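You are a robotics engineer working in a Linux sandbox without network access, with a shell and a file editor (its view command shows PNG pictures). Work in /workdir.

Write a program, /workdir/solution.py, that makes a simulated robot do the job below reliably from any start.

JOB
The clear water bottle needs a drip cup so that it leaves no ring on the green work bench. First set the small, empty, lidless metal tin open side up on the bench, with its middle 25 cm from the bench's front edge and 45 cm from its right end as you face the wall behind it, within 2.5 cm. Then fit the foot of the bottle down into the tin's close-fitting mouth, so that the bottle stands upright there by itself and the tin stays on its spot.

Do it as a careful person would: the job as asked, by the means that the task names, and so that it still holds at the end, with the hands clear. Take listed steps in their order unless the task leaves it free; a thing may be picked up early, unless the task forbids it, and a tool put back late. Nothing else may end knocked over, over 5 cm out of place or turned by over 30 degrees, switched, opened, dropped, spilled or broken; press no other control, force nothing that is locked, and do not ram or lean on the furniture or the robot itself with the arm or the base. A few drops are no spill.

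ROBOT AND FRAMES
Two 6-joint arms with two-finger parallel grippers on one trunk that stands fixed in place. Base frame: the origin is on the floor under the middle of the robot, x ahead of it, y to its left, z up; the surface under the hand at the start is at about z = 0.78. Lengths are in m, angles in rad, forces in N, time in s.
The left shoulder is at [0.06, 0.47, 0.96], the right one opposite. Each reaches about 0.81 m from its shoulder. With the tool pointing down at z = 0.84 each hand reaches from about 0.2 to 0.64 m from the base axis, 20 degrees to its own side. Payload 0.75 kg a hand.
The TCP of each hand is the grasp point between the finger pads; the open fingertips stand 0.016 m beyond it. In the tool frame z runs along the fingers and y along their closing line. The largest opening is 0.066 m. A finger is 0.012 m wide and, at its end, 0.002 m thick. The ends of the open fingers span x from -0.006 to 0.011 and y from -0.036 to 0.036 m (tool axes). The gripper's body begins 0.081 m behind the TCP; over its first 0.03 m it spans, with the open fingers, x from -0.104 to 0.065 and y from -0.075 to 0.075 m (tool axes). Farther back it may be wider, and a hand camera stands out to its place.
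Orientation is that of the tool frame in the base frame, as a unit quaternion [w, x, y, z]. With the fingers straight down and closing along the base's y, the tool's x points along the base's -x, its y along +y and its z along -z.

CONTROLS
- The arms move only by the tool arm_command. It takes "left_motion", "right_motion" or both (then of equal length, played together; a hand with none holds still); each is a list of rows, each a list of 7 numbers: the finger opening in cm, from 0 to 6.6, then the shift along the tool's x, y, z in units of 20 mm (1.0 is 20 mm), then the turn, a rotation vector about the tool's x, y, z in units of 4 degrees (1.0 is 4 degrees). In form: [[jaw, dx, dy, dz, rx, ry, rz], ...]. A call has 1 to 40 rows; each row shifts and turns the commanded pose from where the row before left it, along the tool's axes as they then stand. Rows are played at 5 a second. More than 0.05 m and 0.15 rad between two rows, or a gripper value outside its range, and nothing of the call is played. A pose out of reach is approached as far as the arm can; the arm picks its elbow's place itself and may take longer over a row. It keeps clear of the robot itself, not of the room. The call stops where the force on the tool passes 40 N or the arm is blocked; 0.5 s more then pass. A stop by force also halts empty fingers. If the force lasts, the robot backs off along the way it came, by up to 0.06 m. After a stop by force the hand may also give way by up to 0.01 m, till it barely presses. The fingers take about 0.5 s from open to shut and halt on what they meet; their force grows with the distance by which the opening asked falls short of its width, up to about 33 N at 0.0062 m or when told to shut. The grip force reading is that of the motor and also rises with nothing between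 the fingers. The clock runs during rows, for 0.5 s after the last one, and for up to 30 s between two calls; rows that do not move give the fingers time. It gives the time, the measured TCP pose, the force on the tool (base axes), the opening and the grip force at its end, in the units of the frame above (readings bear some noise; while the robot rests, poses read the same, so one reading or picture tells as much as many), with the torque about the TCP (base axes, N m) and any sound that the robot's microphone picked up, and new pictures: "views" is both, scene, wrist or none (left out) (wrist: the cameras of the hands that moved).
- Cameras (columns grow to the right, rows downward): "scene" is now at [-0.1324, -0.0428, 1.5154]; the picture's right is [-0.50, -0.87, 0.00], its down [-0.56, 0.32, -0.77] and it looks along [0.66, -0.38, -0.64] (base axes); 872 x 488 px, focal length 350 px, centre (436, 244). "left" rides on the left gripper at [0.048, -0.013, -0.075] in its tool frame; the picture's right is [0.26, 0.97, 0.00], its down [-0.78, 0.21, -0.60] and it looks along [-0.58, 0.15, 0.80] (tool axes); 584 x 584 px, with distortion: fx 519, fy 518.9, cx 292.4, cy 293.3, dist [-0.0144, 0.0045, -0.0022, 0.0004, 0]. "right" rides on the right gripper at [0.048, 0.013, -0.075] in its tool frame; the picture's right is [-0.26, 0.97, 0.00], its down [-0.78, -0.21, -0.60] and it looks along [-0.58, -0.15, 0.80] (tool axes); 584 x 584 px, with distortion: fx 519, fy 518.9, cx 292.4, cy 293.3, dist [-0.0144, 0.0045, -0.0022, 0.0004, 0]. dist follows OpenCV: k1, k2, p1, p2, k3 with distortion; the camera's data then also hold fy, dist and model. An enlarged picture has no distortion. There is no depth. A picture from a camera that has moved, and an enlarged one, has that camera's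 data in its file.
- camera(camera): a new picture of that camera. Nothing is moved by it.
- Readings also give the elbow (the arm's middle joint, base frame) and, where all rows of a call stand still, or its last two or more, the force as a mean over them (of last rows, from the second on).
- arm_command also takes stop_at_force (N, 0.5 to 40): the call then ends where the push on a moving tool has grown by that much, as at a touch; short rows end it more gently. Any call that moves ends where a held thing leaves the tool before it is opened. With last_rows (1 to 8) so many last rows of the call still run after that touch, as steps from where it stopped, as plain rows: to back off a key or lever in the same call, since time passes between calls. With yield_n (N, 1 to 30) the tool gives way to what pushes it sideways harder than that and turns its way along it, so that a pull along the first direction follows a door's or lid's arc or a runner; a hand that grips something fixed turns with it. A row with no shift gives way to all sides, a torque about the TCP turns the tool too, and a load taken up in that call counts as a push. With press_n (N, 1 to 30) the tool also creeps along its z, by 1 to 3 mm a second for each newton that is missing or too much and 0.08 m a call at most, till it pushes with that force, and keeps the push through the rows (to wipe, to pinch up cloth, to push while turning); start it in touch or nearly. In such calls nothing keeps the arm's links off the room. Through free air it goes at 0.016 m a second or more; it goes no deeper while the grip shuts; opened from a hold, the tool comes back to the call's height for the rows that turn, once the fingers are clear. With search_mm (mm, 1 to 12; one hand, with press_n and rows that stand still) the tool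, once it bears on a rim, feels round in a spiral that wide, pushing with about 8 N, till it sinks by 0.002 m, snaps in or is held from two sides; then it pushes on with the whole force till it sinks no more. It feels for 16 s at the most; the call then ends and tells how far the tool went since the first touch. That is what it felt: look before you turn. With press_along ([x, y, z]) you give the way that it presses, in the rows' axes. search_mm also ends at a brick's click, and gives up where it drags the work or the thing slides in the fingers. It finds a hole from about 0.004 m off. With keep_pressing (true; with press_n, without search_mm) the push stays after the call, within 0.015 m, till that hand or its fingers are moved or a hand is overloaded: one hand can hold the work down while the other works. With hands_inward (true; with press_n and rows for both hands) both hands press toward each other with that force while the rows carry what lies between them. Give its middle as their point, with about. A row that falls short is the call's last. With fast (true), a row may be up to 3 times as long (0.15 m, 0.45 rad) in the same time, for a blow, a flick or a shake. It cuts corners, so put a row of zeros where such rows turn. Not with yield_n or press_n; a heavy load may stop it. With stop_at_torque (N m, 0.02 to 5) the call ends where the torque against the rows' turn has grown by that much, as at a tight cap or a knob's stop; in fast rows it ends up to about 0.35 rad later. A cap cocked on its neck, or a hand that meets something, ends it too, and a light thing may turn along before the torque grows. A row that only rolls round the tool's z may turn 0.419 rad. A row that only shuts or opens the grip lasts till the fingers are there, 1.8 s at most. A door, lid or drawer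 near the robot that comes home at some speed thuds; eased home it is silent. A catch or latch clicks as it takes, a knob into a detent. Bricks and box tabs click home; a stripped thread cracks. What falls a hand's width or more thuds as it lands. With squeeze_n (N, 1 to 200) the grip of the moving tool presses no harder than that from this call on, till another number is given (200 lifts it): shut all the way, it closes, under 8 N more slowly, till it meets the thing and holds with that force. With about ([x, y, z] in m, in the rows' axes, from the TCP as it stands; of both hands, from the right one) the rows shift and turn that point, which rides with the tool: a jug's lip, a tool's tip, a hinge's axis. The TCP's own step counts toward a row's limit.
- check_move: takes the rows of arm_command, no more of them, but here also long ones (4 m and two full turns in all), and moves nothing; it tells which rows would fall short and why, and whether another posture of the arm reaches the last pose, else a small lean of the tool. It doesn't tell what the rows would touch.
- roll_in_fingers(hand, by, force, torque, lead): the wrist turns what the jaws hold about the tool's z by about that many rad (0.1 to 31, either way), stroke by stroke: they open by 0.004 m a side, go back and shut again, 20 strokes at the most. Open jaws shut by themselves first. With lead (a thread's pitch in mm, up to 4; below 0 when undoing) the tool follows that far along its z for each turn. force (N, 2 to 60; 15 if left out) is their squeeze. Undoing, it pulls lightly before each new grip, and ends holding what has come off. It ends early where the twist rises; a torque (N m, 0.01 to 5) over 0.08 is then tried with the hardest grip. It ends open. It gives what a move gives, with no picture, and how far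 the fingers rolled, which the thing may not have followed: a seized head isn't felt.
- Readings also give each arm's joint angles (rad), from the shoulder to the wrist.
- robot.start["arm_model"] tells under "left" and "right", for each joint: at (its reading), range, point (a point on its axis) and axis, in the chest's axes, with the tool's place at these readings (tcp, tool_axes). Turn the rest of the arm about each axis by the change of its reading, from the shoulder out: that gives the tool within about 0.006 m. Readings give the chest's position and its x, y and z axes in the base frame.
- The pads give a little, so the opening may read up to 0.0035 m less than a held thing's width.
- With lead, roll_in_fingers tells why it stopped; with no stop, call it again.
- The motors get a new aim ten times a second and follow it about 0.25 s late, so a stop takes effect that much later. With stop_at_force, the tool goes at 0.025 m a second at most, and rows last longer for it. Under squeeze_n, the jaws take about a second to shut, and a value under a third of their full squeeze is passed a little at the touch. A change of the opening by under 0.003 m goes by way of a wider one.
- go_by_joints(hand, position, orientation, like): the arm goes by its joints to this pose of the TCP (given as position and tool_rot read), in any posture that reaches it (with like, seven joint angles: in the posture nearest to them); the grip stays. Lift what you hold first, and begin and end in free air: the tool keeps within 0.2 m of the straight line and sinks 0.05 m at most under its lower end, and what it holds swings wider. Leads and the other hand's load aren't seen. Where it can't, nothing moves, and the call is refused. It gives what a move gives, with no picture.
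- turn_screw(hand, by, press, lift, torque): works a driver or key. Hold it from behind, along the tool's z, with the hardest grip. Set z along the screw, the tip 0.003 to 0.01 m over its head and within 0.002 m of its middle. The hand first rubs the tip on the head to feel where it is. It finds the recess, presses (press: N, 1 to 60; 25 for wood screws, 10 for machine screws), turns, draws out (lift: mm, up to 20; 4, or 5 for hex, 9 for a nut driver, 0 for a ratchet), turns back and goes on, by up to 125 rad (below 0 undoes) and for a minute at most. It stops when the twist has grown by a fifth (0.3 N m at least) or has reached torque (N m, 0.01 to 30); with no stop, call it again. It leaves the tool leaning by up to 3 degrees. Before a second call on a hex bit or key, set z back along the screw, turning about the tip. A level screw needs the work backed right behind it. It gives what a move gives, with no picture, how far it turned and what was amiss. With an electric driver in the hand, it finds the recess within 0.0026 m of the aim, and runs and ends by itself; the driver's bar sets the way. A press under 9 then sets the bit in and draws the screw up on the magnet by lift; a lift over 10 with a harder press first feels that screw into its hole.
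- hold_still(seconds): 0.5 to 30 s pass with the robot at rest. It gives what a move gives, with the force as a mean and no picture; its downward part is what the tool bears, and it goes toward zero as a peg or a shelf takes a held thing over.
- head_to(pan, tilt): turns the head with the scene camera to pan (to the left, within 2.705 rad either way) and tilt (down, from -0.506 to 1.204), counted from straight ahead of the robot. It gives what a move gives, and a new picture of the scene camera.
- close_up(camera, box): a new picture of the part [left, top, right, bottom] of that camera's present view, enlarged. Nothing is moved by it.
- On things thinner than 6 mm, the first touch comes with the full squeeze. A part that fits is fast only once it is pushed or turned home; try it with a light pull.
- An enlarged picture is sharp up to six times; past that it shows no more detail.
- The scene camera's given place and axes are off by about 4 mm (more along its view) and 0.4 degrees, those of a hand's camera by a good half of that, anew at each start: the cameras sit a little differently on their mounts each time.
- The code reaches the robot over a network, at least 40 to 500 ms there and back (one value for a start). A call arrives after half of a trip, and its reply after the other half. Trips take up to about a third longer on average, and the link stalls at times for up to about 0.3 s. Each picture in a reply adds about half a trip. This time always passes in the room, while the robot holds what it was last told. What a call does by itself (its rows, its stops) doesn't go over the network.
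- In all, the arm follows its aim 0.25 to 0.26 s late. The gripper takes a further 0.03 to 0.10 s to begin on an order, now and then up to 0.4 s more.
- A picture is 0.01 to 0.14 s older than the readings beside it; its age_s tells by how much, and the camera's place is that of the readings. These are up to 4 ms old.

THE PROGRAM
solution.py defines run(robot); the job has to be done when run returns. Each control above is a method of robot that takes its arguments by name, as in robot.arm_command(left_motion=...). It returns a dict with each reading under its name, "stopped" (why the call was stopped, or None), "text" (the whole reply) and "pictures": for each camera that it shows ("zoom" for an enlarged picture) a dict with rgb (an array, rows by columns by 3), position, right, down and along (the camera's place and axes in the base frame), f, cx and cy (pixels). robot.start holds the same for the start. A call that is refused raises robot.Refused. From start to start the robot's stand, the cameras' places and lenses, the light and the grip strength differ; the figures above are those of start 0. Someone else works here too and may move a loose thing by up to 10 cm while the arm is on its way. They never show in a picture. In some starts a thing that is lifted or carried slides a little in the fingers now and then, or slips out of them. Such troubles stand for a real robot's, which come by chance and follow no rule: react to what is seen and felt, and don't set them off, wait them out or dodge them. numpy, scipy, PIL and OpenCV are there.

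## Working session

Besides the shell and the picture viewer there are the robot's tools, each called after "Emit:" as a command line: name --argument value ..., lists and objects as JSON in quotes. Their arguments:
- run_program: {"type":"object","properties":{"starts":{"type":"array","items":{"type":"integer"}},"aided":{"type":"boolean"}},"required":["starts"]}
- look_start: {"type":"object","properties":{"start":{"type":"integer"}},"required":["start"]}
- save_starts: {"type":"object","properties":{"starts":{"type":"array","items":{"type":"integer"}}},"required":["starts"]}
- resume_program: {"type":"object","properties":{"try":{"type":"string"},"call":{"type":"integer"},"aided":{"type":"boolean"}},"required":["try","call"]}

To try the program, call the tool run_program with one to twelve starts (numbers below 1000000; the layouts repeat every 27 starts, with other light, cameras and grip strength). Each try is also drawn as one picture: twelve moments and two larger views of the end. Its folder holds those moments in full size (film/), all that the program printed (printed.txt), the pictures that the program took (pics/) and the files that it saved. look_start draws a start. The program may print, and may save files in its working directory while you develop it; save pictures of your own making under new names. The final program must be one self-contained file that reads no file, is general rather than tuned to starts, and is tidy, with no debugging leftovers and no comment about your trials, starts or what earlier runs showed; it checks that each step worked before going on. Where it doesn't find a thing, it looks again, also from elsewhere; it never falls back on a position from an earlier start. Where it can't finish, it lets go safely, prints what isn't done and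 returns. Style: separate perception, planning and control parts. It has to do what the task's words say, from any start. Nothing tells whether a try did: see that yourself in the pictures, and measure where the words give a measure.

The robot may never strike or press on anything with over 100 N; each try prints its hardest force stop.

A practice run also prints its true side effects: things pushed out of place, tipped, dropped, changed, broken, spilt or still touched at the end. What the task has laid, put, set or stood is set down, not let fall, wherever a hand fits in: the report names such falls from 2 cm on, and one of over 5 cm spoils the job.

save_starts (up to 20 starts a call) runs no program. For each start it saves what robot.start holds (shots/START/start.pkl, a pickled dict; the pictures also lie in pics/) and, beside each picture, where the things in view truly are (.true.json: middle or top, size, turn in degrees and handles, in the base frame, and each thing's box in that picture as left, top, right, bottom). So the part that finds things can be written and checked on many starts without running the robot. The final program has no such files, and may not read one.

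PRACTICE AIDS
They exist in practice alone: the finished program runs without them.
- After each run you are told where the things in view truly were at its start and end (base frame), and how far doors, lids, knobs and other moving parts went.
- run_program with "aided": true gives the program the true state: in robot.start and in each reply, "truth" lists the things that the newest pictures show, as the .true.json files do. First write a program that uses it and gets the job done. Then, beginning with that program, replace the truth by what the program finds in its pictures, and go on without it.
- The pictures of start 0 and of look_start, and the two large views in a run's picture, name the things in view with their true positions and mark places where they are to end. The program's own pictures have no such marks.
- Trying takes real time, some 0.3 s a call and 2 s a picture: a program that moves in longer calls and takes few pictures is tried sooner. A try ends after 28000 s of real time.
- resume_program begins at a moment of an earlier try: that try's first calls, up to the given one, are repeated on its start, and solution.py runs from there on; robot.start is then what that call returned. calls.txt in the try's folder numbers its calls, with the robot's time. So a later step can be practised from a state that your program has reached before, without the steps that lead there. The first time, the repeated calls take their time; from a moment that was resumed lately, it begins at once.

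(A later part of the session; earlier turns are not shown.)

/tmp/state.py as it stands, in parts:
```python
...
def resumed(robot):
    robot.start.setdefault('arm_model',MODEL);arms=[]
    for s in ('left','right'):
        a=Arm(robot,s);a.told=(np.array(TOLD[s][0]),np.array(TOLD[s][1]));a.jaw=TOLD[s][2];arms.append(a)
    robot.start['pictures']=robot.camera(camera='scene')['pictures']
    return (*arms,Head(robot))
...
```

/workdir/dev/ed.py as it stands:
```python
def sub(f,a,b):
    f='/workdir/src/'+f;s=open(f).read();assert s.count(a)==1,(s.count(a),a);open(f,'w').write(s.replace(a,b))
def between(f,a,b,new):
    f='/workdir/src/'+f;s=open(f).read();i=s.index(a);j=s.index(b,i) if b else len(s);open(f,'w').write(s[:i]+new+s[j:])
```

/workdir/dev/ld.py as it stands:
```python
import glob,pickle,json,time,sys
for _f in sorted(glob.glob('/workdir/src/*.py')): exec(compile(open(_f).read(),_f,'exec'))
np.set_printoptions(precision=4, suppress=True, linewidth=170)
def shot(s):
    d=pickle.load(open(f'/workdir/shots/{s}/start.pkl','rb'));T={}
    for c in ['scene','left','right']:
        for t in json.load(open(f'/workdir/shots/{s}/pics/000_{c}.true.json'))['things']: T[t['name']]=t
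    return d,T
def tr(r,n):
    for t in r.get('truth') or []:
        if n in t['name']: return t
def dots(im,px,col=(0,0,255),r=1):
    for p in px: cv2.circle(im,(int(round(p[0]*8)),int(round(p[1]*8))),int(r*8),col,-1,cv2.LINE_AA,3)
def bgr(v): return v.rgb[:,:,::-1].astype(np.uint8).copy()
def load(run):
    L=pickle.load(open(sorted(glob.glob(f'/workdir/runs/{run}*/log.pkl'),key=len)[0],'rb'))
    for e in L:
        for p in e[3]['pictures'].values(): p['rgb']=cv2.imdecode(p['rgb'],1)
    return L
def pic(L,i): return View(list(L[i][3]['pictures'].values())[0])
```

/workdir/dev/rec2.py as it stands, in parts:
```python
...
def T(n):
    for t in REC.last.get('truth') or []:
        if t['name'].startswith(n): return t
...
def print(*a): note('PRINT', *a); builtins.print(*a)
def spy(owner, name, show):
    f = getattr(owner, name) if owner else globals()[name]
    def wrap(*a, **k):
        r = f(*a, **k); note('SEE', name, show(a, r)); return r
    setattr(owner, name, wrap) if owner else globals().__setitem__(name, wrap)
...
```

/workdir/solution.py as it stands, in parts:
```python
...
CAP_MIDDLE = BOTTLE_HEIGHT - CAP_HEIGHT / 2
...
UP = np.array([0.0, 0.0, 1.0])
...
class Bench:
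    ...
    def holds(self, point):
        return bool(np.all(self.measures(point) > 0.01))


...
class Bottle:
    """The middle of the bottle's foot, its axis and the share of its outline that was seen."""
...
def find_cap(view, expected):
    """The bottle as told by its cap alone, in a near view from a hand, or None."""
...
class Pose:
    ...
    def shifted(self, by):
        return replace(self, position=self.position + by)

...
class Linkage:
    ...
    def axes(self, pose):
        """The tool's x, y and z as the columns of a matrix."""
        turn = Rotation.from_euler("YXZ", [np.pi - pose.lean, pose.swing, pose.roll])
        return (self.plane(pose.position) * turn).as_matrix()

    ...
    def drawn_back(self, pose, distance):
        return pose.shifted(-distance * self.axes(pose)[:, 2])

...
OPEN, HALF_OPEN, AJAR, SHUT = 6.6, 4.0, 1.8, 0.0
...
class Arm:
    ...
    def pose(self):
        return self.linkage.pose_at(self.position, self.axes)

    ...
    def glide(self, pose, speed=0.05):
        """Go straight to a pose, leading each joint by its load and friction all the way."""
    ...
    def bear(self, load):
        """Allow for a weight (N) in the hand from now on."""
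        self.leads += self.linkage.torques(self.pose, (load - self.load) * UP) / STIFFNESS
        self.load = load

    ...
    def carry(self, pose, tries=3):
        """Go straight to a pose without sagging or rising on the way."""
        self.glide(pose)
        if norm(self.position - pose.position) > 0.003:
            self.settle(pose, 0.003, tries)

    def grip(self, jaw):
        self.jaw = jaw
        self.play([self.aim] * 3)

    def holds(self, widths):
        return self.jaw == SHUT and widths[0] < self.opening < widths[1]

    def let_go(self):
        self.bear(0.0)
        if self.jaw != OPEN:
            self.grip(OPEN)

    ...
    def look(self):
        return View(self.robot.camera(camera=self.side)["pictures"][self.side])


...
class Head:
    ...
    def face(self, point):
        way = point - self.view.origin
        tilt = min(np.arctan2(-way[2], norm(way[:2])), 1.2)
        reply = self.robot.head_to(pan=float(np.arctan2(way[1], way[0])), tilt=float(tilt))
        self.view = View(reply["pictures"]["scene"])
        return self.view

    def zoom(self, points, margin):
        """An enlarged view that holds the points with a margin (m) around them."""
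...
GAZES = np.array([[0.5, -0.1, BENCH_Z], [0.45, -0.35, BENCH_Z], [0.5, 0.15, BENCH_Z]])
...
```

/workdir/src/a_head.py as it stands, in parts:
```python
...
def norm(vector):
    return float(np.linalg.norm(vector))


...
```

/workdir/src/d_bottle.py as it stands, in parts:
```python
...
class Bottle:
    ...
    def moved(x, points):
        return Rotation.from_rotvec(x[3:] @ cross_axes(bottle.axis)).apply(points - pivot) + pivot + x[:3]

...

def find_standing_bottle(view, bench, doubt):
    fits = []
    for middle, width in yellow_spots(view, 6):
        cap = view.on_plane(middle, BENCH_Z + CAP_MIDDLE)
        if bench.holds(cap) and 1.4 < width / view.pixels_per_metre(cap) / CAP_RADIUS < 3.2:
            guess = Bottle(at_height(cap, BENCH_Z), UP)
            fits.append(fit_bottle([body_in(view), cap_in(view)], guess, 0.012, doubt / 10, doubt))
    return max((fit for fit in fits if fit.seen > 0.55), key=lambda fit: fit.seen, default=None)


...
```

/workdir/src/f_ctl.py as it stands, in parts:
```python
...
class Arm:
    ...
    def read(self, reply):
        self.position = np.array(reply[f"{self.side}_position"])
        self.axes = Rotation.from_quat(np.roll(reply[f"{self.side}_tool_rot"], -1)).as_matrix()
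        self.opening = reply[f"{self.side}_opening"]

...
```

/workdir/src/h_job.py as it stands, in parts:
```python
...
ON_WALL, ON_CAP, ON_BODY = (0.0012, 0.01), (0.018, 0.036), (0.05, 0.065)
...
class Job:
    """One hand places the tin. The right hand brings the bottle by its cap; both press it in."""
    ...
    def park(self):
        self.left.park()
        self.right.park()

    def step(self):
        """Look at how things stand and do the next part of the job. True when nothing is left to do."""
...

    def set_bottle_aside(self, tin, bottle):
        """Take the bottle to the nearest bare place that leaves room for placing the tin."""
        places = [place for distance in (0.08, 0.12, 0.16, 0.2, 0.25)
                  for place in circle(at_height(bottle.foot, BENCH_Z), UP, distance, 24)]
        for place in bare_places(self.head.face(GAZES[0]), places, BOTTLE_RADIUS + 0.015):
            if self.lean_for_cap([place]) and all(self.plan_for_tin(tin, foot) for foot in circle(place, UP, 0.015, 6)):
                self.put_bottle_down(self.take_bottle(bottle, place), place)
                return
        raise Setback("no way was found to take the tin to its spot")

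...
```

```bash
cd /workdir && dev/tr 040_start10 | grep -B9 -A12 "DROPPED" | cut -c1-170; echo; dev/tr 040_start11 | grep -B4 -A22 "DROPPED" | cut -c1-170; for s in 3 4 5 6 13; do echo $s $(dev/tr 040_start$s | grep -E "place_tin/grip|set_bottle_aside/take_bottle/grip" | awk '{print $4,$5}'); done
```

```text
#46 TRUE take_bottle/look tin [0.471 0.02 0.789] 0 bottle [0.53 -0.1 0.886] 0 gap [59 -120 -19] [0 0]
#46 SEE find_cap [0.5287 -0.1052 0.9872] [-2.8 -2.7] 1.0
#47 MOVE 70.7 r take_bottle/grip [0.528 -0.106 0.9835] open 0.0275 32.4 F [2 3 -2] 
#48 MOVE 71.9 r f/carry_bottle/carry/glide [0.5253 -0.1047 1.009] open 0.0275 32.8 F [1 0 -15] 
#49 MOVE 73.2 r f/carry_bottle/carry/settle/nudge [0.5252 -0.1048 1.0106] open 0.0275 32.3 F [3 4 -14] 
#50 MOVE 76.4 r f/carry_bottle/carry/glide [0.4734 0.0149 1.0142] open 0.0275 32.5 F [-15 -19 -9] 
#51 MOVE 77.8 r f/drop/grip [0.4739 0.0162 1.0178] open 0.066 0.1 F [-10 -14 -5] SOUND heard: thud
#52 MOVE 79.0 r f/drop/move [0.4526 -0.0089 1.0478] open 0.066 0.0 F [14 16 0] 
#53 MOVE 80.6 r f/drop/grip [0.4508 -0.0091 1.0465] open 0.0 25.9 F [10 10 -2] 
#53 PRINT Looking again: DROPPED.
#54 MOVE 82.2 l park/park/move [0.3658 0.1286 0.9324] open 0.0656 0.0 F [10 -12 -4] 
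#55 MOVE 84.0 l park/park/move [0.3639 0.1303 1.0474] open 0.0656 0.0 F [1 -0 -11] 
#56 MOVE 87.5 l park/park/move [0.3296 0.4715 1.2174] open 0.0656 0.1 F [-6 -2 -14] 
#57 MOVE 89.1 r park/park/let_go/grip [0.4497 -0.0085 1.0487] open 0.066 0.1 F [11 15 1] 
#58 MOVE 93.3 r park/park/move [0.3328 -0.4719 1.212] open 0.066 0.0 F [2 1 -9] 
#59 TRUE bottle/views/zoom tin [0.458 0.019 0.789] 1 bottle [0.527 0.086 0.817] 101 
#59 SEE find_standing_bottle None
#60 TRUE bottle/views/face tin [0.458 0.019 0.789] 1 bottle [0.527 0.086 0.817] 101 
#61 TRUE bottle/views/zoom tin [0.458 0.019 0.789] 1 bottle [0.527 0.086 0.817] 101 
#61 SEE find_standing_bottle None
#62 TRUE bottle/views/face tin [0.458 0.019 0.789] 1 bottle [0.527 0.086 0.817] 101 
#63 TRUE bottle/views/zoom tin [0.458 0.019 0.789] 1 bottle [0.527 0.086 0.817] 101 

#50 MOVE 90.4 r f/carry_bottle/carry/glide [0.4787 -0.0504 1.0134] open 0.0285 27.2 F [-14 -15 -6] 
#51 MOVE 92.2 r f/drop/grip [0.4796 -0.0481 1.0163] open 0.0659 0.0 F [-10 -10 -3] 
#52 MOVE 93.7 r f/drop/move [0.4565 -0.0711 1.0504] open 0.0659 0.0 F [13 13 1] 
#53 MOVE 95.5 r f/drop/grip [0.4551 -0.0717 1.0496] open 0.0 21.3 F [13 13 2] 
#53 PRINT Looking again: DROPPED.
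#54 MOVE 97.3 l park/park/move [0.3637 0.0843 0.932] open 0.0657 0.1 F [9 -10 -5] 
#55 MOVE 99.4 l park/park/move [0.362 0.0834 1.0466] open 0.0657 0.1 F [0 -2 -8] 
#56 MOVE 103.2 l park/park/move [0.327 0.4718 1.2208] open 0.0657 0.0 F [-7 -2 -11] 
#57 MOVE 105.1 r park/park/let_go/grip [0.4546 -0.0723 1.0505] open 0.0659 0.0 F [8 9 -0] 
#58 MOVE 109.1 r park/park/move [0.3314 -0.4741 1.2145] open 0.0659 0.0 F [-0 1 -12] 
#59 TRUE bottle/views/zoom tin [0.47 -0.031 0.789] 0 bottle [0.537 -0.102 0.886] 0 
#59 SEE find_standing_bottle [0.5171 -0.0979 0.7836] [0.2 0 ] 0.95
#60 TRUE tin/views/zoom tin [0.47 -0.031 0.789] 0 bottle [0.537 -0.102 0.886] 0 
#60 SEE find_rims [[0.4621 -0.0278 0.7925] [0.7 -0.2] 0.88]
#61 TRUE tin/tin_near/zoom tin [0.47 -0.031 0.789] 0 bottle [0.537 -0.102 0.886] 0 
#61 SEE find_rims [[0.4593 -0.0279 0.7957] [0.2 -0.1] 1.0]
#62 MOVE 115.2 l __init__/take_post/descend_to/move [0.3796 0.0537 1.0644] open 0.0657 0.0 F [-6 10 -2] 
#63 MOVE 117.7 l __init__/take_post/descend_to/move [0.3816 0.051 0.8856] open 0.0657 0.0 F [1 -2 7] 
#64 MOVE 119.7 l __init__/take_post/settle/nudge [0.3771 0.0494 0.8489] open 0.0657 0.0 F [2 -2 6] 
#65 TRUE __init__/look tin [0.47 -0.031 0.789] 0 bottle [0.537 -0.102 0.886] 0 gap [67 -71 -19] [0 0]
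#65 SEE find_rims [[0.4714 -0.0319 0.8012] [-0.4 1.4] 0.71]
#66 MOVE 121.8 l __init__/take_post/move [0.3913 0.047 0.8611] open 0.0657 0.0 F [-3 5 -6] 
#67 MOVE 123.7 l __init__/take_post/settle/nudge [0.3929 0.0456 0.8482] open 0.0657 0.1 F [0 -2 6] 
#68 TRUE __init__/look tin [0.47 -0.031 0.789] 0 bottle [0.537 -0.102 0.886] 0 gap [67 -71 -19] [0 0]
#68 SEE find_rims [[0.4714 -0.0322 0.8008] [-0.5 1.4] 0.72]
#69 MOVE 128.2 r take_bottle/move [0.4698 -0.1393 1.0437] open 0.0659 0.1 F [-11 -10 -2] 
#70 TRUE take_bottle/look tin [0.47 -0.031 0.789] 0 bottle [0.537 -0.102 0.886] 0 gap [67 -71 -19] [0 0]
3 r place_tin/grip r place_tin/grip
4 r set_bottle_aside/take_bottle/grip l place_tin/grip l place_tin/grip
5 l place_tin/grip l place_tin/grip
6 r set_bottle_aside/take_bottle/grip l place_tin/grip l place_tin/grip
13 l _run_module_as_main/_run_code/<module>/run/staged/place_tin/grip l _run_module_as_main/_run_code/<module>/run/staged/place_tin/grip r set_bottle_aside/take_bottle/grip l place_tin/grip l place_tin/grip
```

View /workdir/runs/040_start10/film.png

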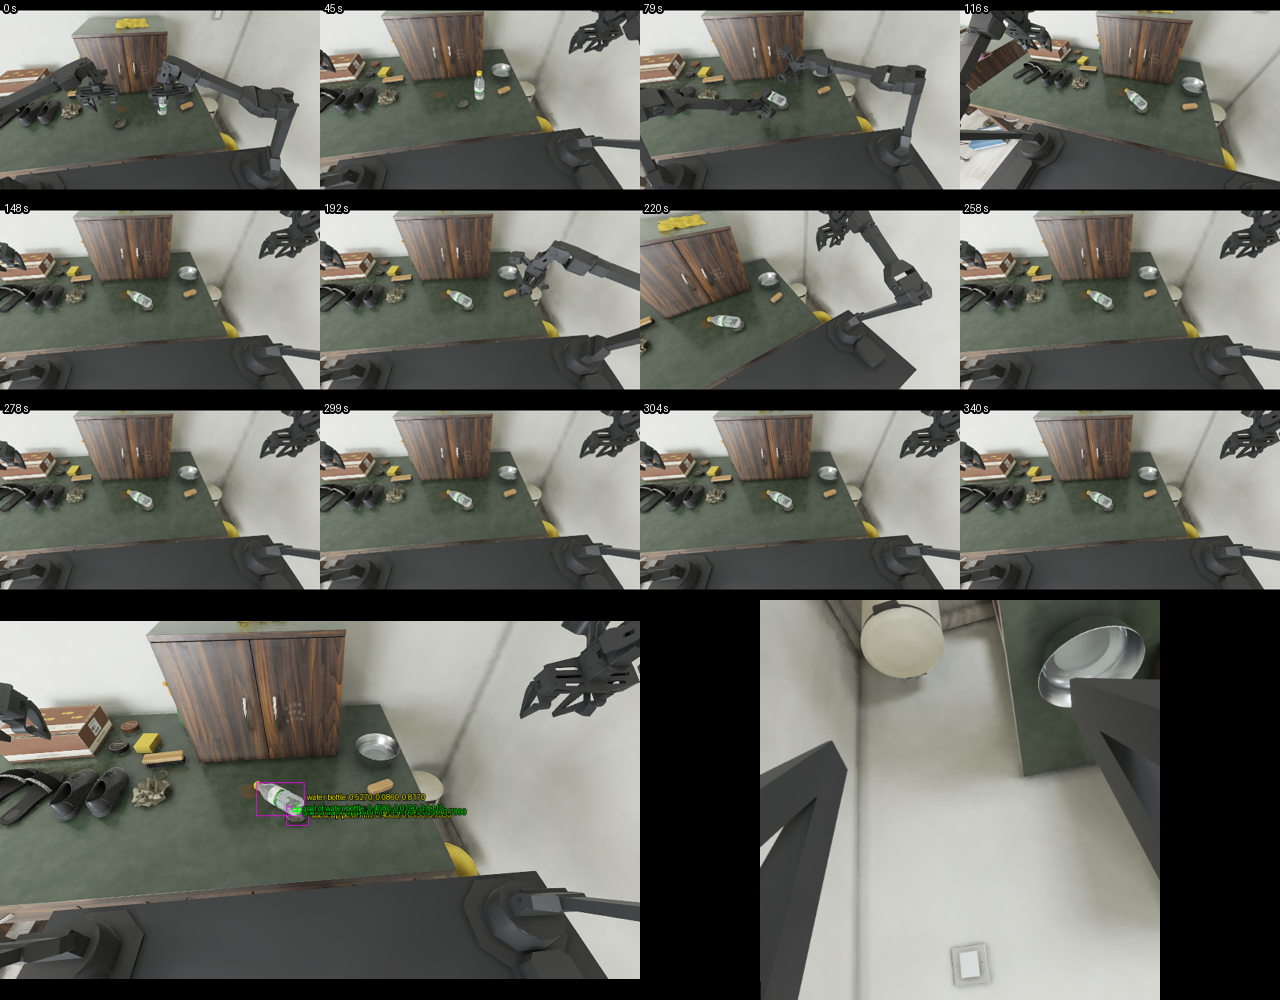

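```bash
cd /workdir && cat > dev/jumps.py <<'E'
import glob,pickle,sys,numpy as np
for f in sorted(glob.glob('/workdir/runs/0[2-9]*/log.pkl')):
    if len(sys.argv)>1 and f.split('/')[-2][:3]<sys.argv[1]: continue
    try: L=pickle.load(open(f,'rb'))
    except Exception as e: continue
    last={};held=False;out=[]
    for i,e in enumerate(L):
        if len(e)!=4: break
        n,wh,kw,r=e
        if r.get('left_opening',1)<.036 or r.get('right_opening',1)<.036: last={k:v for k,v in last.items() if 'tin' not in k and 'bottle' not in k and 'lid' not in k};continue
        for t in r.get('truth') or []:
            if 'centre' not in t or t['name']=='lid': continue
            c=np.array(t['centre'])
            if t['name'] in last and np.linalg.norm(c-last[t['name']])>.03: out.append(f"#{i} {wh[-22:]} {t['name'][:12]} {np.round(100*(c-last[t['name']]))[:2]}")
            last[t['name']]=c
    if out: print(f.split('/')[-2],out)
E
python3 dev/jumps.py
```

```text
029_start0 ['#29 run/run/move/play/play water bottle [-6. 12.]']
030_start0 ['#33 un/run/glide/play/play water bottle [1. 0.]', '#36 /nudge/nudge/play/play water bottle [-5. -6.]']
032_start0 ['#30 place_tin/move used-up poli [8. 2.]']
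032_start2 ['#8 place_tin/move used-up poli [ 1. -4.]']
036_start7 ['#8 ce_tin/descend_to/move used-up poli [ 0. -6.]']
036_start9 ['#9 ce_tin/descend_to/move used-up poli [-5. -4.]']
038_start24 ['#8 ce_tin/descend_to/move used-up poli [-4.  5.]']
038_start28 ['#10 ce_tin/descend_to/move used-up poli [-5.  3.]', '#12 park/park/move used-up poli [-3.  2.]']
038_start29 ['#10 ce_tin/descend_to/move used-up poli [-1. -6.]']
038_start30 ['#131 park/park/move water bottle [-5. -2.]', '#133 park/park/move water bottle [-12. -24.]', '#134 bottle/views/zoom water bottle [-0. -0.]', '#135 bottle/views/face water bottle [-0.  3.]']
039_start22 ['#10 ce_tin/descend_to/move used-up poli [-6. -2.]', '#12 park/park/move used-up poli [-3. -1.]']
039_start30 ['#12 place_tin/settle/nudge used-up poli [-2. -5.]']
039_start36 ['#12 ce_tin/descend_to/move used-up poli [-6. -4.]']
039_start39 ['#10 ce_tin/descend_to/move used-up poli [7. 1.]']
```

```bash
cd /workdir && python3 - <<'E'
exec(open('/workdir/dev/ld.py').read())
for run,a,b in (('038_start30',121,178),('040_start11',49,60),('032_start0',24,34)):
    L=load(run);prev=None
    for i in range(a,b):
        n,wh,kw,r=L[i];B=tr(r,'water bottle');t=tr(r,'used-up')
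        s=(B and (B['centre'],B['tilt']),t and t['centre'])
        if i<136 or s!=prev: print(i,r.get('time'),wh[-36:],[k[0] for k in kw if 'motion' in k],np.round(r.get('right_position',0),3),r.get('right_opening'),*s,[l for l in r['text'].split('\n') if 'heard' in l])
        prev=s
    print()
E
```

```text
121 None e/enter_mouth/remeasure/measure/zoom [] 0 None ([0.468, -0.086, 0.902], 3) [0.463, -0.084, 0.791] []
122 None e/enter_mouth/remeasure/measure/look [] 0 None ([0.468, -0.086, 0.902], 3) [0.463, -0.084, 0.79] []
123 132.6 bottle_down/carry_bottle/carry/glide ['r'] [ 0.465 -0.086  1.021] 0.0292 ([0.469, -0.087, 0.918], 3) [0.463, -0.084, 0.789] []
124 135.9 bottle_down/carry_bottle/carry/glide ['r'] [ 0.521 -0.193  1.023] 0.0292 ([0.525, -0.192, 0.92], 4) [0.463, -0.084, 0.789] []
125 137.4 g_bottle/put_bottle_down/carry/glide ['r'] [ 0.52  -0.192  0.991] 0.0292 ([0.525, -0.191, 0.888], 3) [0.463, -0.084, 0.789] []
126 138.7 e/put_bottle_down/carry/settle/nudge ['r'] [ 0.522 -0.193  0.991] 0.0292 ([0.526, -0.192, 0.888], 4) [0.463, -0.084, 0.789] []
127 140.3 park/park/move ['l'] [ 0.522 -0.193  0.991] 0.0292 ([0.526, -0.192, 0.888], 4) [0.463, -0.084, 0.789] []
128 142.1 park/park/move ['l'] [ 0.522 -0.192  0.991] 0.0292 ([0.526, -0.192, 0.888], 4) [0.463, -0.084, 0.789] []
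129 145.9 park/park/move ['l'] [ 0.522 -0.192  0.991] 0.0292 ([0.526, -0.192, 0.888], 4) [0.463, -0.084, 0.789] []
130 147.3 park/park/let_go/grip ['r'] [ 0.523 -0.193  0.991] 0.066 ([0.519, -0.177, 0.888], 3) [0.463, -0.084, 0.789] []
131 148.9 park/park/move ['r'] [ 0.471 -0.221  1.056] 0.066 ([0.467, -0.197, 0.953], 7) [0.463, -0.084, 0.789] []
132 150.1 park/park/move ['r'] [ 0.471 -0.221  1.056] 0.066 ([0.462, -0.2, 0.952], 7) [0.463, -0.084, 0.789] []
133 153.2 park/park/move ['r'] [ 0.333 -0.472  1.21 ] 0.066 ([0.338, -0.44, 1.075], 10) [0.463, -0.084, 0.789] []
134 None bottle/views/zoom [] 0 None ([0.337, -0.442, 0.949], 14) [0.463, -0.084, 0.789] []
135 154.7 bottle/views/face [] [ 0.332 -0.472  1.213] 0.066 ([0.333, -0.413, 0.887], 1) [0.463, -0.084, 0.789] ['heard: thud']
137 156.5 bottle/views/face [] [ 0.332 -0.472  1.213] 0.066 ([0.333, -0.415, 0.886], 0) [0.463, -0.084, 0.789] []
147 169.9 ring_together/place_tin/settle/nudge ['l'] [ 0.331 -0.472  1.216] 0.066 ([0.333, -0.415, 0.886], 0) [0.464, -0.084, 0.789] []
148 171.3 bring_together/place_tin/grip ['l'] [ 0.331 -0.472  1.216] 0.066 ([0.333, -0.415, 0.886], 0) [0.466, -0.084, 0.79] []
149 172.5 bring_together/place_tin/carry/glide ['l'] [ 0.331 -0.472  1.216] 0.066 ([0.333, -0.415, 0.886], 0) [0.464, -0.08, 0.79] []
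150 173.7 ogether/place_tin/carry/settle/nudge ['l'] [ 0.331 -0.472  1.216] 0.066 ([0.333, -0.415, 0.886], 0) [0.464, -0.08, 0.791] []
151 174.9 ogether/place_tin/carry/settle/nudge ['l'] [ 0.331 -0.472  1.216] 0.066 ([0.333, -0.415, 0.886], 0) [0.466, -0.083, 0.801] []
152 176.1 bring_together/place_tin/carry/glide ['l'] [ 0.33  -0.472  1.216] 0.066 ([0.333, -0.415, 0.886], 0) [0.474, -0.074, 0.801] []
153 177.3 bring_together/place_tin/carry/glide ['l'] [ 0.33  -0.472  1.216] 0.066 ([0.333, -0.415, 0.886], 0) [0.474, -0.074, 0.79] []
155 178.7 bring_together/place_tin/carry/glide ['l'] [ 0.33  -0.472  1.216] 0.066 ([0.333, -0.415, 0.886], 0) [0.471, -0.075, 0.79] []
156 180.2 bring_together/place_tin/grip ['l'] [ 0.33  -0.472  1.216] 0.066 ([0.333, -0.415, 0.886], 0) [0.471, -0.075, 0.789] []
176 210.1 gether/bring_bottle/take_bottle/grip ['r'] [ 0.327 -0.411  0.988] 0.0283 ([0.333, -0.413, 0.887], 1) [0.471, -0.075, 0.789] []
177 211.5 ring_bottle/carry_bottle/carry/glide ['r'] [ 0.326 -0.412  1.026] 0.0283 ([0.335, -0.413, 0.924], 2) [0.471, -0.075, 0.789] []

49 87.1 ng_bottle/f/carry_bottle/carry/glide ['r'] [ 0.525 -0.15   1.012] 0.0285 ([0.533, -0.149, 0.909], 3) [0.47, -0.031, 0.789] []
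50 90.4 ng_bottle/f/carry_bottle/carry/glide ['r'] [ 0.479 -0.05   1.013] 0.0285 ([0.487, -0.049, 0.911], 3) [0.47, -0.031, 0.789] []
51 92.2 ng_together/bring_bottle/f/drop/grip ['r'] [ 0.48  -0.048  1.016] 0.0659 ([0.517, -0.08, 0.889], 15) [0.47, -0.031, 0.789] []
52 93.7 ng_together/bring_bottle/f/drop/move ['r'] [ 0.456 -0.071  1.05 ] 0.0659 ([0.532, -0.092, 0.888], 6) [0.47, -0.031, 0.789] []
53 95.5 ng_together/bring_bottle/f/drop/grip ['r'] [ 0.455 -0.072  1.05 ] 0.0 ([0.537, -0.102, 0.886], 0) [0.47, -0.031, 0.789] []
54 97.3 park/park/move ['l'] [ 0.455 -0.072  1.05 ] 0.0 ([0.537, -0.102, 0.886], 0) [0.47, -0.031, 0.789] []
55 99.4 park/park/move ['l'] [ 0.455 -0.072  1.05 ] 0.0 ([0.537, -0.102, 0.886], 0) [0.47, -0.031, 0.789] []
56 103.2 park/park/move ['l'] [ 0.455 -0.072  1.05 ] 0.0 ([0.537, -0.102, 0.886], 0) [0.47, -0.031, 0.789] []
57 105.1 park/park/let_go/grip ['r'] [ 0.455 -0.072  1.05 ] 0.0659 ([0.537, -0.102, 0.886], 0) [0.47, -0.031, 0.789] []
58 109.1 park/park/move ['r'] [ 0.331 -0.474  1.214] 0.0659 ([0.537, -0.102, 0.886], 0) [0.47, -0.031, 0.789] []
59 None bottle/views/zoom [] 0 None ([0.537, -0.102, 0.886], 0) [0.47, -0.031, 0.789] []

24 39.9 park/park/move ['l'] [ 0.329 -0.473  1.218] 0.0661 ([0.53, -0.2, 0.886], 0) [0.461, -0.086, 0.789] []
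25 44.7 park/park/move ['l'] [ 0.329 -0.473  1.218] 0.0661 ([0.53, -0.2, 0.886], 0) [0.461, -0.086, 0.789] []
26 None tin/views/zoom [] 0 None ([0.53, -0.2, 0.886], 0) [0.461, -0.086, 0.789] []
27 None tin/tin_near/zoom [] 0 None ([0.53, -0.2, 0.886], 0) [0.461, -0.086, 0.789] []
28 None bottle/views/zoom [] 0 None ([0.53, -0.2, 0.886], 0) [0.461, -0.086, 0.789] []
29 50.3 place_tin/move ['l'] [ 0.329 -0.473  1.218] 0.0661 ([0.53, -0.2, 0.886], 0) [0.461, -0.086, 0.789] []
30 51.7 place_tin/move ['l'] [ 0.329 -0.473  1.218] 0.0661 ([0.53, -0.2, 0.886], 0) [0.537, -0.069, 0.789] []
31 None place_tin/look [] 0 None ([0.53, -0.2, 0.886], 0) [0.549, -0.067, 0.789] []
32 53.6 park/park/move ['l'] [ 0.329 -0.473  1.218] 0.0661 ([0.53, -0.2, 0.886], 0) [0.549, -0.067, 0.789] []
33 58.2 park/park/move ['l'] [ 0.329 -0.473  1.218] 0.0661 ([0.53, -0.2, 0.886], 0) [0.549, -0.067, 0.789] []
```

View /workdir/runs/038_start30/film.png

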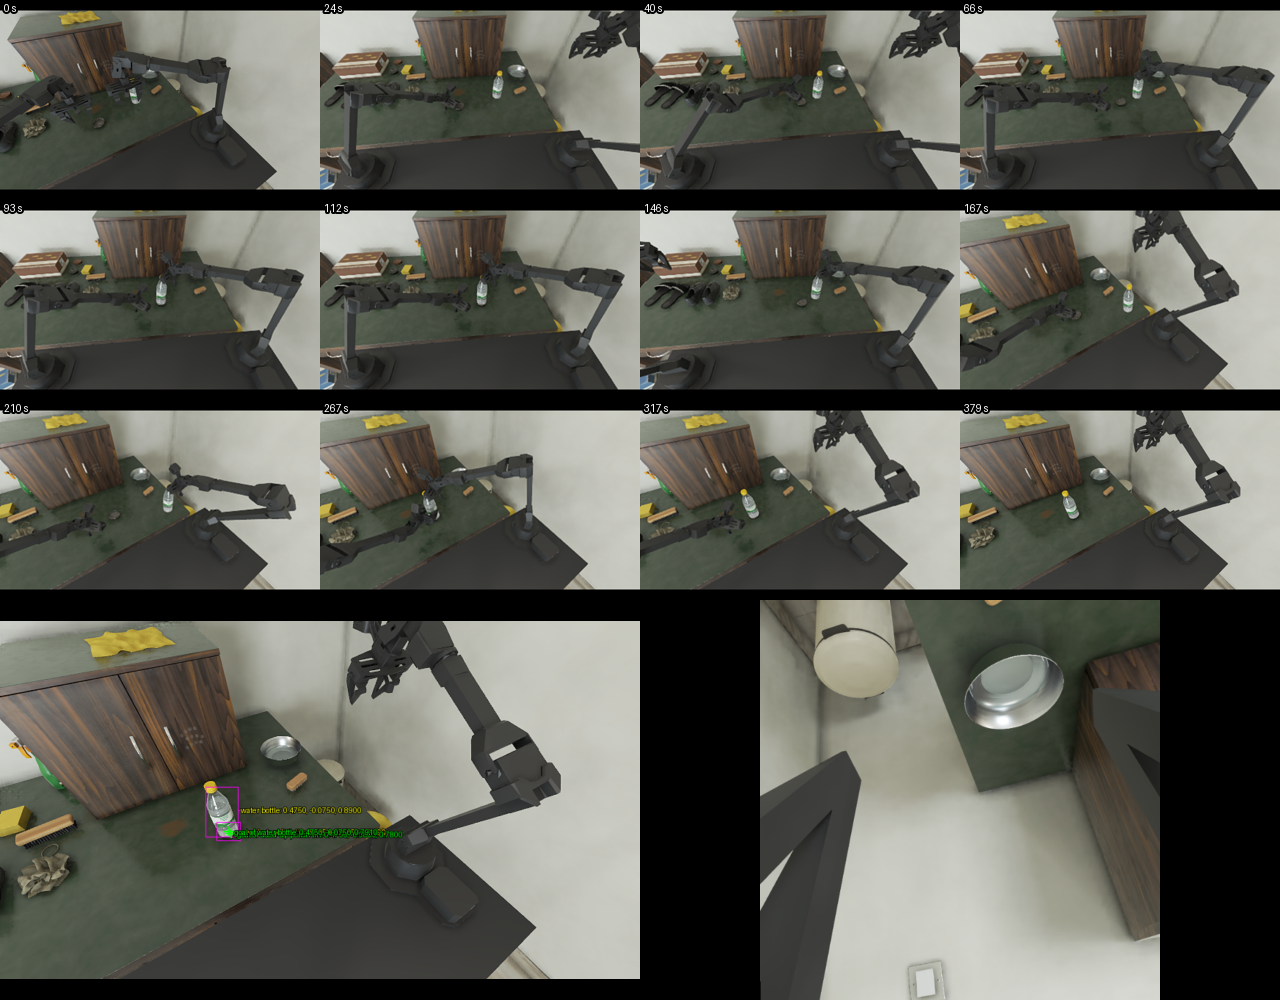

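```bash
cd /workdir && cat dev/state.py; sed -n 126,133p runs/038_start30/calls.txt | cut -c1-150
```

```text
exec(open('/workdir/dev/ld.py').read())
L=load(sys.argv[1]);n=int(sys.argv[2])
class F: start=L[0][3]
told={};jaw={}
for s in ('left','right'):
    a=Arm(F,s);p,R=a.told;j=6.6
    for name,w,kw,r in L[1:n+1]:
        for row in kw.get(s+'_motion',[]):
            p=p+R@np.array(row[1:4])*.02;R=R@Rotation.from_rotvec(np.array(row[4:])*4,degrees=True).as_matrix();j=row[0]
        if s+'_motion' in kw and r['stopped']: a.read(r);p,R=a.position,a.axes
    told[s]=(p.tolist(),R.tolist(),j)
print('MODEL=',L[0][3]['arm_model']);print('TOLD=',told)
print('''
def resumed(robot):
    robot.start.setdefault('arm_model',MODEL);arms=[]
    for s in ('left','right'):
        a=Arm(robot,s);a.told=(np.array(TOLD[s][0]),np.array(TOLD[s][1]));a.jaw=TOLD[s][2];arms.append(a)
    robot.start['pictures']=robot.camera(camera='scene')['pictures']
    return (*arms,Head(robot))
def T(n):
    for t in REC.last.get('truth') or []:
        if n in t['name']: return t
def rel():
    mid=np.array(T('water bottle')['centre']);lid=np.array(T('lid')['centre']);ax=unit(lid-mid);tin=at_height(T('used-up')['centre'],RIM_Z)
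    return mid-ax*.1065-tin,ax,tin
def show(tag):
    f,ax,tin=rel();note(tag,'TRUE foot-tin',np.round(1e3*f,1),'axis',ax[:2].round(3),'tin',T('used-up')['centre'],T('used-up')['tilt'],T('water bottle')['foot_top_z'])
''')
126 138.7 s arm_command
127 140.3 s arm_command
128 142.1 s arm_command
129 145.9 s arm_command
130 147.3 s arm_command
131 148.9 s arm_command
132 150.1 s arm_command
133 153.2 s arm_command
```

```bash
cd /workdir && python3 dev/state.py 038_start30 129 > dev/state30.py && cat > dev/x30.py <<'E'
def _run(robot):
    left,right,head=resumed(robot)
    def see(tag):
        right.look(); head.zoom(right.position,.05); print(tag,REC.last.get('time'),right.position,right.opening,T('water bottle')['centre'],T('water bottle')['tilt'],T('lid') and T('lid')['centre'])
    see('held')
    right.grip(OPEN);see('open')
    right.glide(right.linkage.drawn_back(right.pose,.015));see('back')
    robot.hold_still(seconds=8);see('waited')
    right.grip(SHUT);see('shut')
    right.grip(OPEN);see('open again')
E
cat src/*.py dev/rec2.py dev/state30.py dev/x30.py > solution.py
```

```text
(no output)
```

Emit:
resume_program --try "038_start30" --call 129 --aided true

```text
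start 30: the program ran to its end; ended at 162 s after 18 calls; force stops 0; side effects: bottle/cap is still touched; picture: runs/041_start30/film.png
truly, at the start (base frame, m): used-up polish tin middle [0.45, 0.08, 0.789], turned -90.0 degrees; green work bench top [0.49, 0.32, 0.78], turned -90.0 degrees; water bottle middle [0.53, -0.2, 0.886], turned -90.0 degrees; lid middle [0.53, -0.2, 0.99], turned -90.0 degrees; middle bench drawer middle [0.406, 0.32, 0.662], slid to 0.0 (shut 0.0, open 0.33); left small cupboard door middle [0.774, 0.159, 1.002], turned to 0.0 degrees (shut 0.0, open 112.0); right bench drawer middle [0.406, -0.187, 0.662], slid to 0.0 (shut 0.0, open 0.33)
truly, at the end (base frame, m): used-up polish tin middle [0.463, -0.084, 0.789], turned -96.0 degrees; green work bench top [0.49, 0.32, 0.78], turned -90.0 degrees; water bottle middle [0.506, -0.179, 0.888], turned -86.0 degrees; lid middle [0.512, -0.188, 0.991], turned -86.0 degrees; sole brush middle [0.55, -0.38, 0.797], turned -70.0 degrees; right small cupboard door middle [0.774, -0.119, 1.002], turned to 0.0 degrees (shut 0.0, open 112.0); steel water bowl middle [0.73, -0.405, 0.813], turned -90.0 degrees; right bench drawer middle [0.406, -0.187, 0.662], slid to 0.0 (shut 0.0, open 0.33); left small cupboard door middle [0.774, 0.159, 1.002], turned to 0.0 degrees (shut 0.0, open 112.0)
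truly, parts that move: middle bench drawer slides from 0 (shut) to 330 (open) mm: 0 at the start, 0 to 0 on the way, 0 at the end; left small cupboard door turns from 0 (shut) to 112 (open) degrees: 0 at the start, 0 to 0 on the way, 0 at the end; right bench drawer slides from 0 (shut) to 330 (open) mm: 0 at the start, 0 to 0 on the way, 0 at the end; right small cupboard door turns from 0 (shut) to 112 (open) degrees: 0 at the start, 0 to 0 on the way, 0 at the end
held None [ 0.5222 -0.1923  0.9908] 0.0292 [0.526, -0.192, 0.888] 4 [0.53, -0.197, 0.991]
open None [ 0.5229 -0.1931  0.9911] 0.066 [0.519, -0.176, 0.888] 4 [0.521, -0.182, 0.991]
back None [ 0.5122 -0.1991  0.9941] 0.066 [0.506, -0.18, 0.89] 6 [0.512, -0.188, 0.993]
waited None [ 0.5122 -0.1991  0.9941] 0.066 [0.505, -0.181, 0.89] 6 [0.51, -0.189, 0.993]
shut None [ 0.5103 -0.2003  0.9978] 0.0317 [0.509, -0.188, 0.889] 11 [0.519, -0.205, 0.991]
open again None [ 0.51   -0.1991  1.0011] 0.0658 [0.506, -0.179, 0.888] 6 [0.512, -0.188, 0.991]
```

```bash
cd /workdir && cat > dev/sheet.py <<'E'
exec(open('/workdir/dev/ld.py').read())
L=load(sys.argv[1]);ids=[int(x) for x in sys.argv[2].split(',')];cols=int(sys.argv[3]) if len(sys.argv)>3 else 3;S=int(sys.argv[4]) if len(sys.argv)>4 else 420
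ims=[]
for i in ids:
    im=bgr(pic(L,i));h,w=im.shape[:2];im=cv2.resize(im[:,(w-h)//2:(w+h)//2],(S,S),interpolation=cv2.INTER_AREA);cv2.putText(im,str(i),(5,20),0,.6,(0,0,255),2);ims.append(im)
while len(ims)%cols: ims.append(0*ims[0])
cv2.imwrite('/workdir/my/sheet.png',np.vstack([np.hstack(ims[k:k+cols]) for k in range(0,len(ims),cols)]))
E
python3 dev/sheet.py 041_start30 1,4,7,2,5,8,10,13,16,11,14,17 3 400
```

```text
Traceback (most recent call last):
  File "/workdir/dev/sheet.py", line 5, in <module>
    im=bgr(pic(L,i));h,w=im.shape[:2];im=cv2.resize(im[:,(w-h)//2:(w+h)//2],(S,S),interpolation=cv2.INTER_AREA);cv2.putText(im,str(i),(5,20),0,.6,(0,0,255),2);ims.append(im)
           ~~~^^^^^
  File "<string>", line 20, in pic
IndexError: list index out of range
```

View /workdir/my/sheet.png

```text
The path /workdir/my/sheet.png does not exist. Please provide a valid path.
```

```bash
cd /workdir && python3 dev/sheet.py 041_start30 2,5,8,3,6,9,11,14,17,12,15,18 3 400
```

```text
(no output)
```

View /workdir/my/sheet.png

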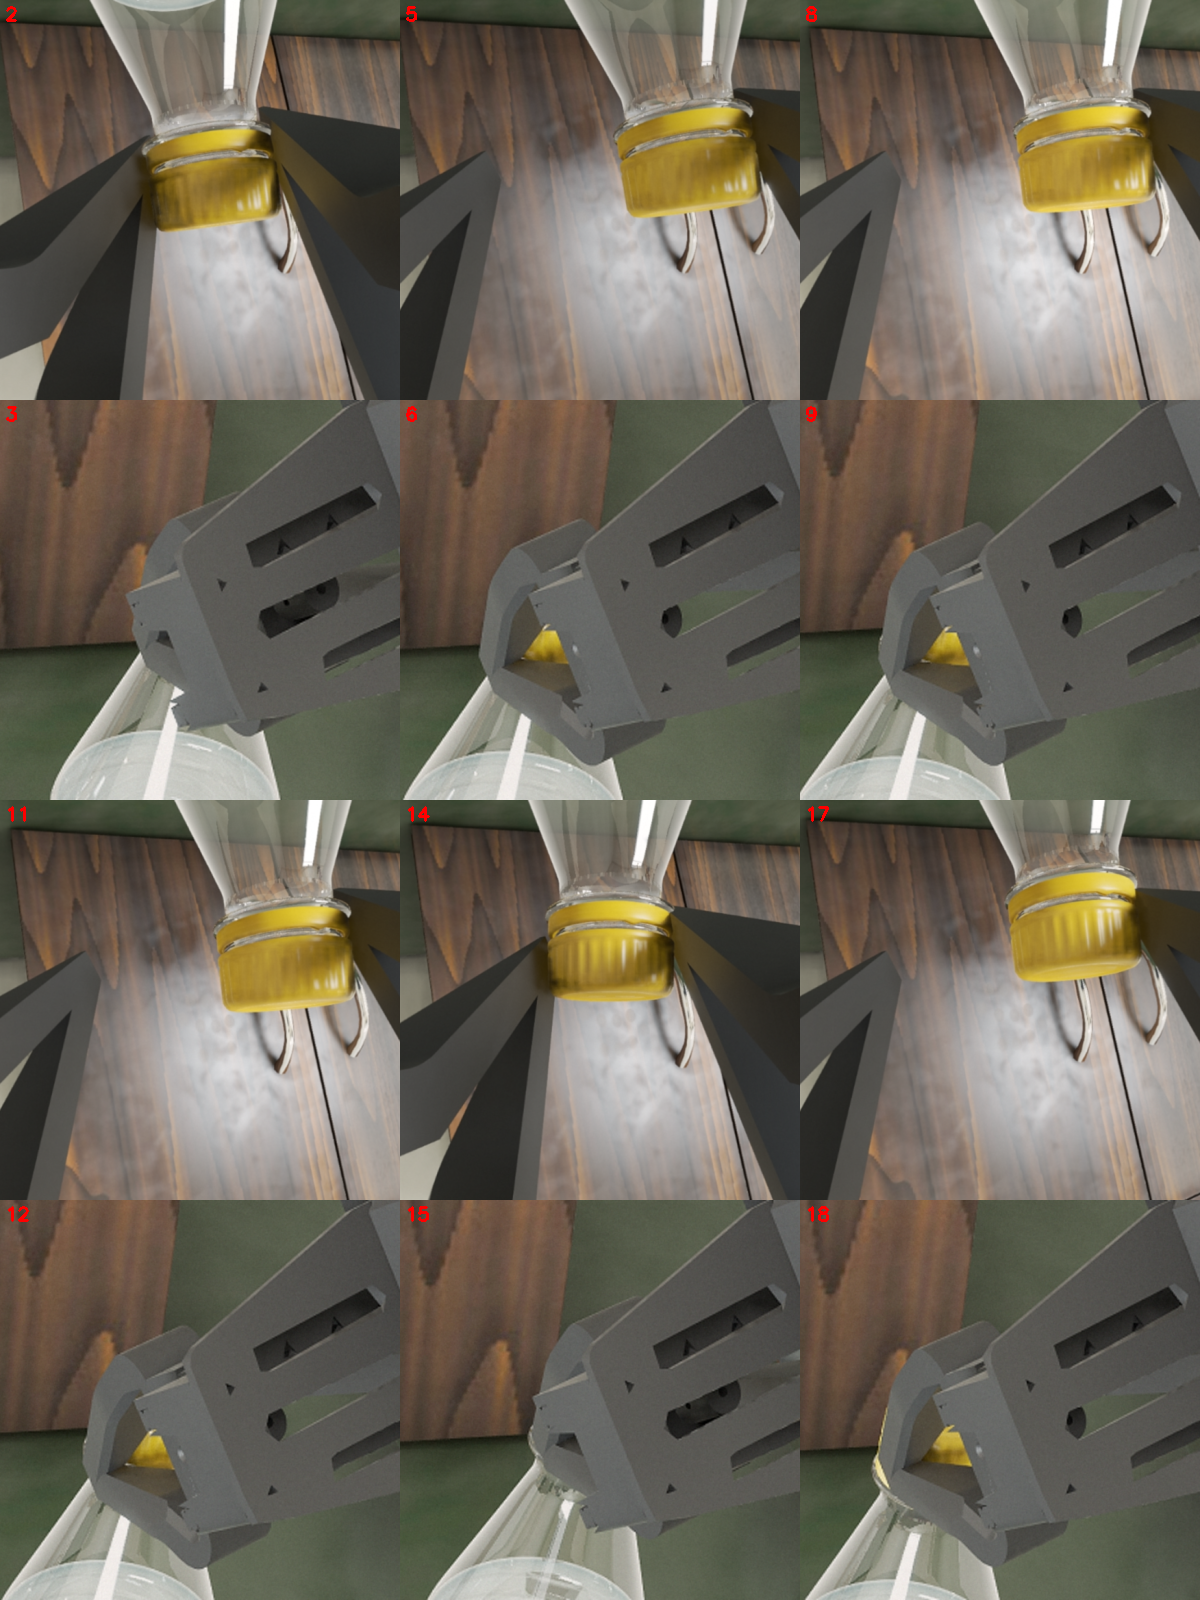

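```bash
cd /workdir && cat > dev/x30.py <<'E'
def _run(robot):
    left,right,head=resumed(robot)
    def see(tag):
        v=right.look(); c=find_cap(v,Bottle(right.position-CAP_MIDDLE*UP,UP))
        print(tag,right.position,right.opening,T('water bottle')['centre'],T('water bottle')['tilt'],T('lid') and T('lid')['centre'],c and (np.round(1e3*(c.cap-right.position)@right.axes,1),c.seen))
    see('held')
    right.grip(OPEN);see('open')
    p=right.pose
    right.glide(p.shifted(-.006*UP));see('down6')
    right.glide(p.shifted(-.012*UP));see('down12')
    right.glide(p.shifted(-.018*UP));see('down18')
    right.glide(right.pose.shifted(.008*right.axes[:,1]));see('aside')
    right.glide(right.linkage.drawn_back(right.pose,.02));see('back')
    right.glide(right.linkage.drawn_back(right.pose,.02));see('back')
E
cat src/*.py dev/rec2.py dev/state30.py dev/x30.py > solution.py
```

```text
(no output)
```

Emit:
resume_program --try "038_start30" --call 129 --aided true

```text
start 30: the program ran to its end; ended at 158 s after 16 calls; force stops 0; side effects: none; picture: runs/042_start30/film.png
truly, at the start (base frame, m): used-up polish tin middle [0.45, 0.08, 0.789], turned -90.0 degrees; green work bench top [0.49, 0.32, 0.78], turned -90.0 degrees; water bottle middle [0.53, -0.2, 0.886], turned -90.0 degrees; lid middle [0.53, -0.2, 0.99], turned -90.0 degrees; middle bench drawer middle [0.406, 0.32, 0.662], slid to 0.0 (shut 0.0, open 0.33); left small cupboard door middle [0.774, 0.159, 1.002], turned to 0.0 degrees (shut 0.0, open 112.0); right bench drawer middle [0.406, -0.187, 0.662], slid to 0.0 (shut 0.0, open 0.33)
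truly, at the end (base frame, m): used-up polish tin middle [0.463, -0.084, 0.789], turned -96.0 degrees; green work bench top [0.49, 0.32, 0.78], turned -90.0 degrees; water bottle middle [0.517, -0.171, 0.886], turned -90.0 degrees; lid middle [0.517, -0.171, 0.99], turned -90.0 degrees; sole brush middle [0.55, -0.38, 0.797], turned -70.0 degrees; right small cupboard door middle [0.774, -0.119, 1.002], turned to 0.0 degrees (shut 0.0, open 112.0); right bench drawer middle [0.406, -0.187, 0.662], slid to 0.0 (shut 0.0, open 0.33); steel water bowl middle [0.73, -0.405, 0.813], turned -90.0 degrees
truly, parts that move: middle bench drawer slides from 0 (shut) to 330 (open) mm: 0 at the start, 0 to 0 on the way, 0 at the end; left small cupboard door turns from 0 (shut) to 112 (open) degrees: 0 at the start, 0 to 0 on the way, 0 at the end; right bench drawer slides from 0 (shut) to 330 (open) mm: 0 at the start, 0 to 0 on the way, 0 at the end; right small cupboard door turns from 0 (shut) to 112 (open) degrees: 0 at the start, 0 to 0 on the way, 0 at the end
held [ 0.5222 -0.1923  0.9908] 0.0292 [0.526, -0.192, 0.888] 4 [0.53, -0.197, 0.991] (array([-15.4,  -0.4,  12.1]), np.float64(0.88))
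open [ 0.5228 -0.1929  0.9908] 0.066 [0.519, -0.177, 0.888] 3 [0.521, -0.182, 0.991] (array([-3.2, 21.1, -1.1]), np.float64(0.9))
down6 [ 0.5224 -0.1925  0.9865] 0.066 [0.519, -0.177, 0.888] 4 [0.521, -0.183, 0.991] (array([-2.8, 21.2, -9. ]), np.float64(0.72))
down12 [ 0.5217 -0.1913  0.9816] 0.066 [0.519, -0.177, 0.888] 4 [0.521, -0.183, 0.991] (array([-7.1, 19.2, -9.9]), np.float64(0.9))
down18 [ 0.5215 -0.1905  0.9762] 0.066 [0.518, -0.178, 0.888] 4 [0.52, -0.185, 0.991] (array([-10.5,  17. , -14.3]), np.float64(0.88))
aside [ 0.515  -0.1818  0.9736] 0.066 [0.516, -0.173, 0.887] 1 [0.514, -0.175, 0.99] (array([-34.2,  18.9,   0.8]), np.float64(0.76))
back [ 0.5014 -0.1898  0.9906] 0.066 [0.517, -0.171, 0.886] 0 [0.517, -0.171, 0.99] (array([-14.4,  19.5,  13.1]), np.float64(0.98))
back [ 0.4882 -0.1985  1.0083] 0.066 [0.517, -0.171, 0.886] 0 [0.517, -0.171, 0.99] (array([-10.8,  19.1,  36.3]), np.float64(1.0))
```

```bash
cd /workdir && python3 - <<'E'
exec(open('dev/ed.py').read())
sub('d_bottle.py','''def find_standing_bottle(''','''def cap_came_along(before, after):
    """Whether the cap has kept its place in the picture of a hand that has moved."""
    return any(norm(old - new) < 0.1 * width
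               for old, width in yellow_spots(before, 120) for new, _ in yellow_spots(after, 120))


def find_standing_bottle(''')
sub('h_job.py','''        self.left.park()
        self.right.park()
''','''        self.left.park()
        self.release_cap()
        self.right.park()
''')
sub('h_job.py','''    def set_bottle_aside(''','''    def release_cap(self):
        """Open and draw back a little. If the neck has caught on a fingertip, slide the fingers down off it."""
        arm, grasp = self.right, self.right.pose
        if not arm.holds(ON_CAP):
            return
        arm.let_go()
        for depth in (0.012, 0.018, 0.024, 0.03):
            before = arm.look()
            arm.carry(arm.linkage.drawn_back(arm.pose, 0.016))
            if not cap_came_along(before, arm.look()):
                return
            arm.glide(grasp)
            arm.glide(grasp.shifted(-depth * UP))

    def set_bottle_aside(''')
sub('h_job.py','''        self.right.park()
        depth =''','''        self.release_cap()
        self.right.park()
        depth =''')
E
cat > dev/x30.py <<'E'
spy(None,'cap_came_along',lambda a,r:(r,yellow_spots(a[0],120),yellow_spots(a[1],120)))
def _run(robot):
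    j=Job.__new__(Job);j.left,j.right,j.head=resumed(robot);j.right.bear(4)
    j.park();j.head.face(GAZES[0])
E
cat src/*.py dev/rec2.py dev/state30.py dev/x30.py > solution.py
```

```text
(no output)
```

Emit:
resume_program --try "038_start30" --call 129 --aided true

```text
start 30: the program ran to its end; ended at 164 s after 17 calls; force stops 0; side effects: bottle tipped; bottle/cap is still touched; bottle was dropped, not set down; picture: runs/043_start30/film.png
truly, at the start (base frame, m): used-up polish tin middle [0.45, 0.08, 0.789], turned -90.0 degrees; green work bench top [0.49, 0.32, 0.78], turned -90.0 degrees; water bottle middle [0.53, -0.2, 0.886], turned -90.0 degrees; lid middle [0.53, -0.2, 0.99], turned -90.0 degrees; middle bench drawer middle [0.406, 0.32, 0.662], slid to 0.0 (shut 0.0, open 0.33); left small cupboard door middle [0.774, 0.159, 1.002], turned to 0.0 degrees (shut 0.0, open 112.0); right bench drawer middle [0.406, -0.187, 0.662], slid to 0.0 (shut 0.0, open 0.33)
truly, at the end (base frame, m): used-up polish tin middle [0.463, -0.084, 0.789], turned -96.0 degrees; green work bench top [0.49, 0.32, 0.78], turned -90.0 degrees; water bottle middle [0.264, -0.268, 0.83], turned 115.0 degrees
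truly, parts that move: middle bench drawer slides from 0 (shut) to 330 (open) mm: 0 at the start, 0 to 0 on the way, 0 at the end; left small cupboard door turns from 0 (shut) to 112 (open) degrees: 0 at the start, 0 to 0 on the way, 0 at the end; right bench drawer slides from 0 (shut) to 330 (open) mm: 0 at the start, 0 to 0 on the way, 0 at the end; right small cupboard door turns from 0 (shut) to 112 (open) degrees: 0 at the start, 0 to 0 on the way, 0 at the end
```

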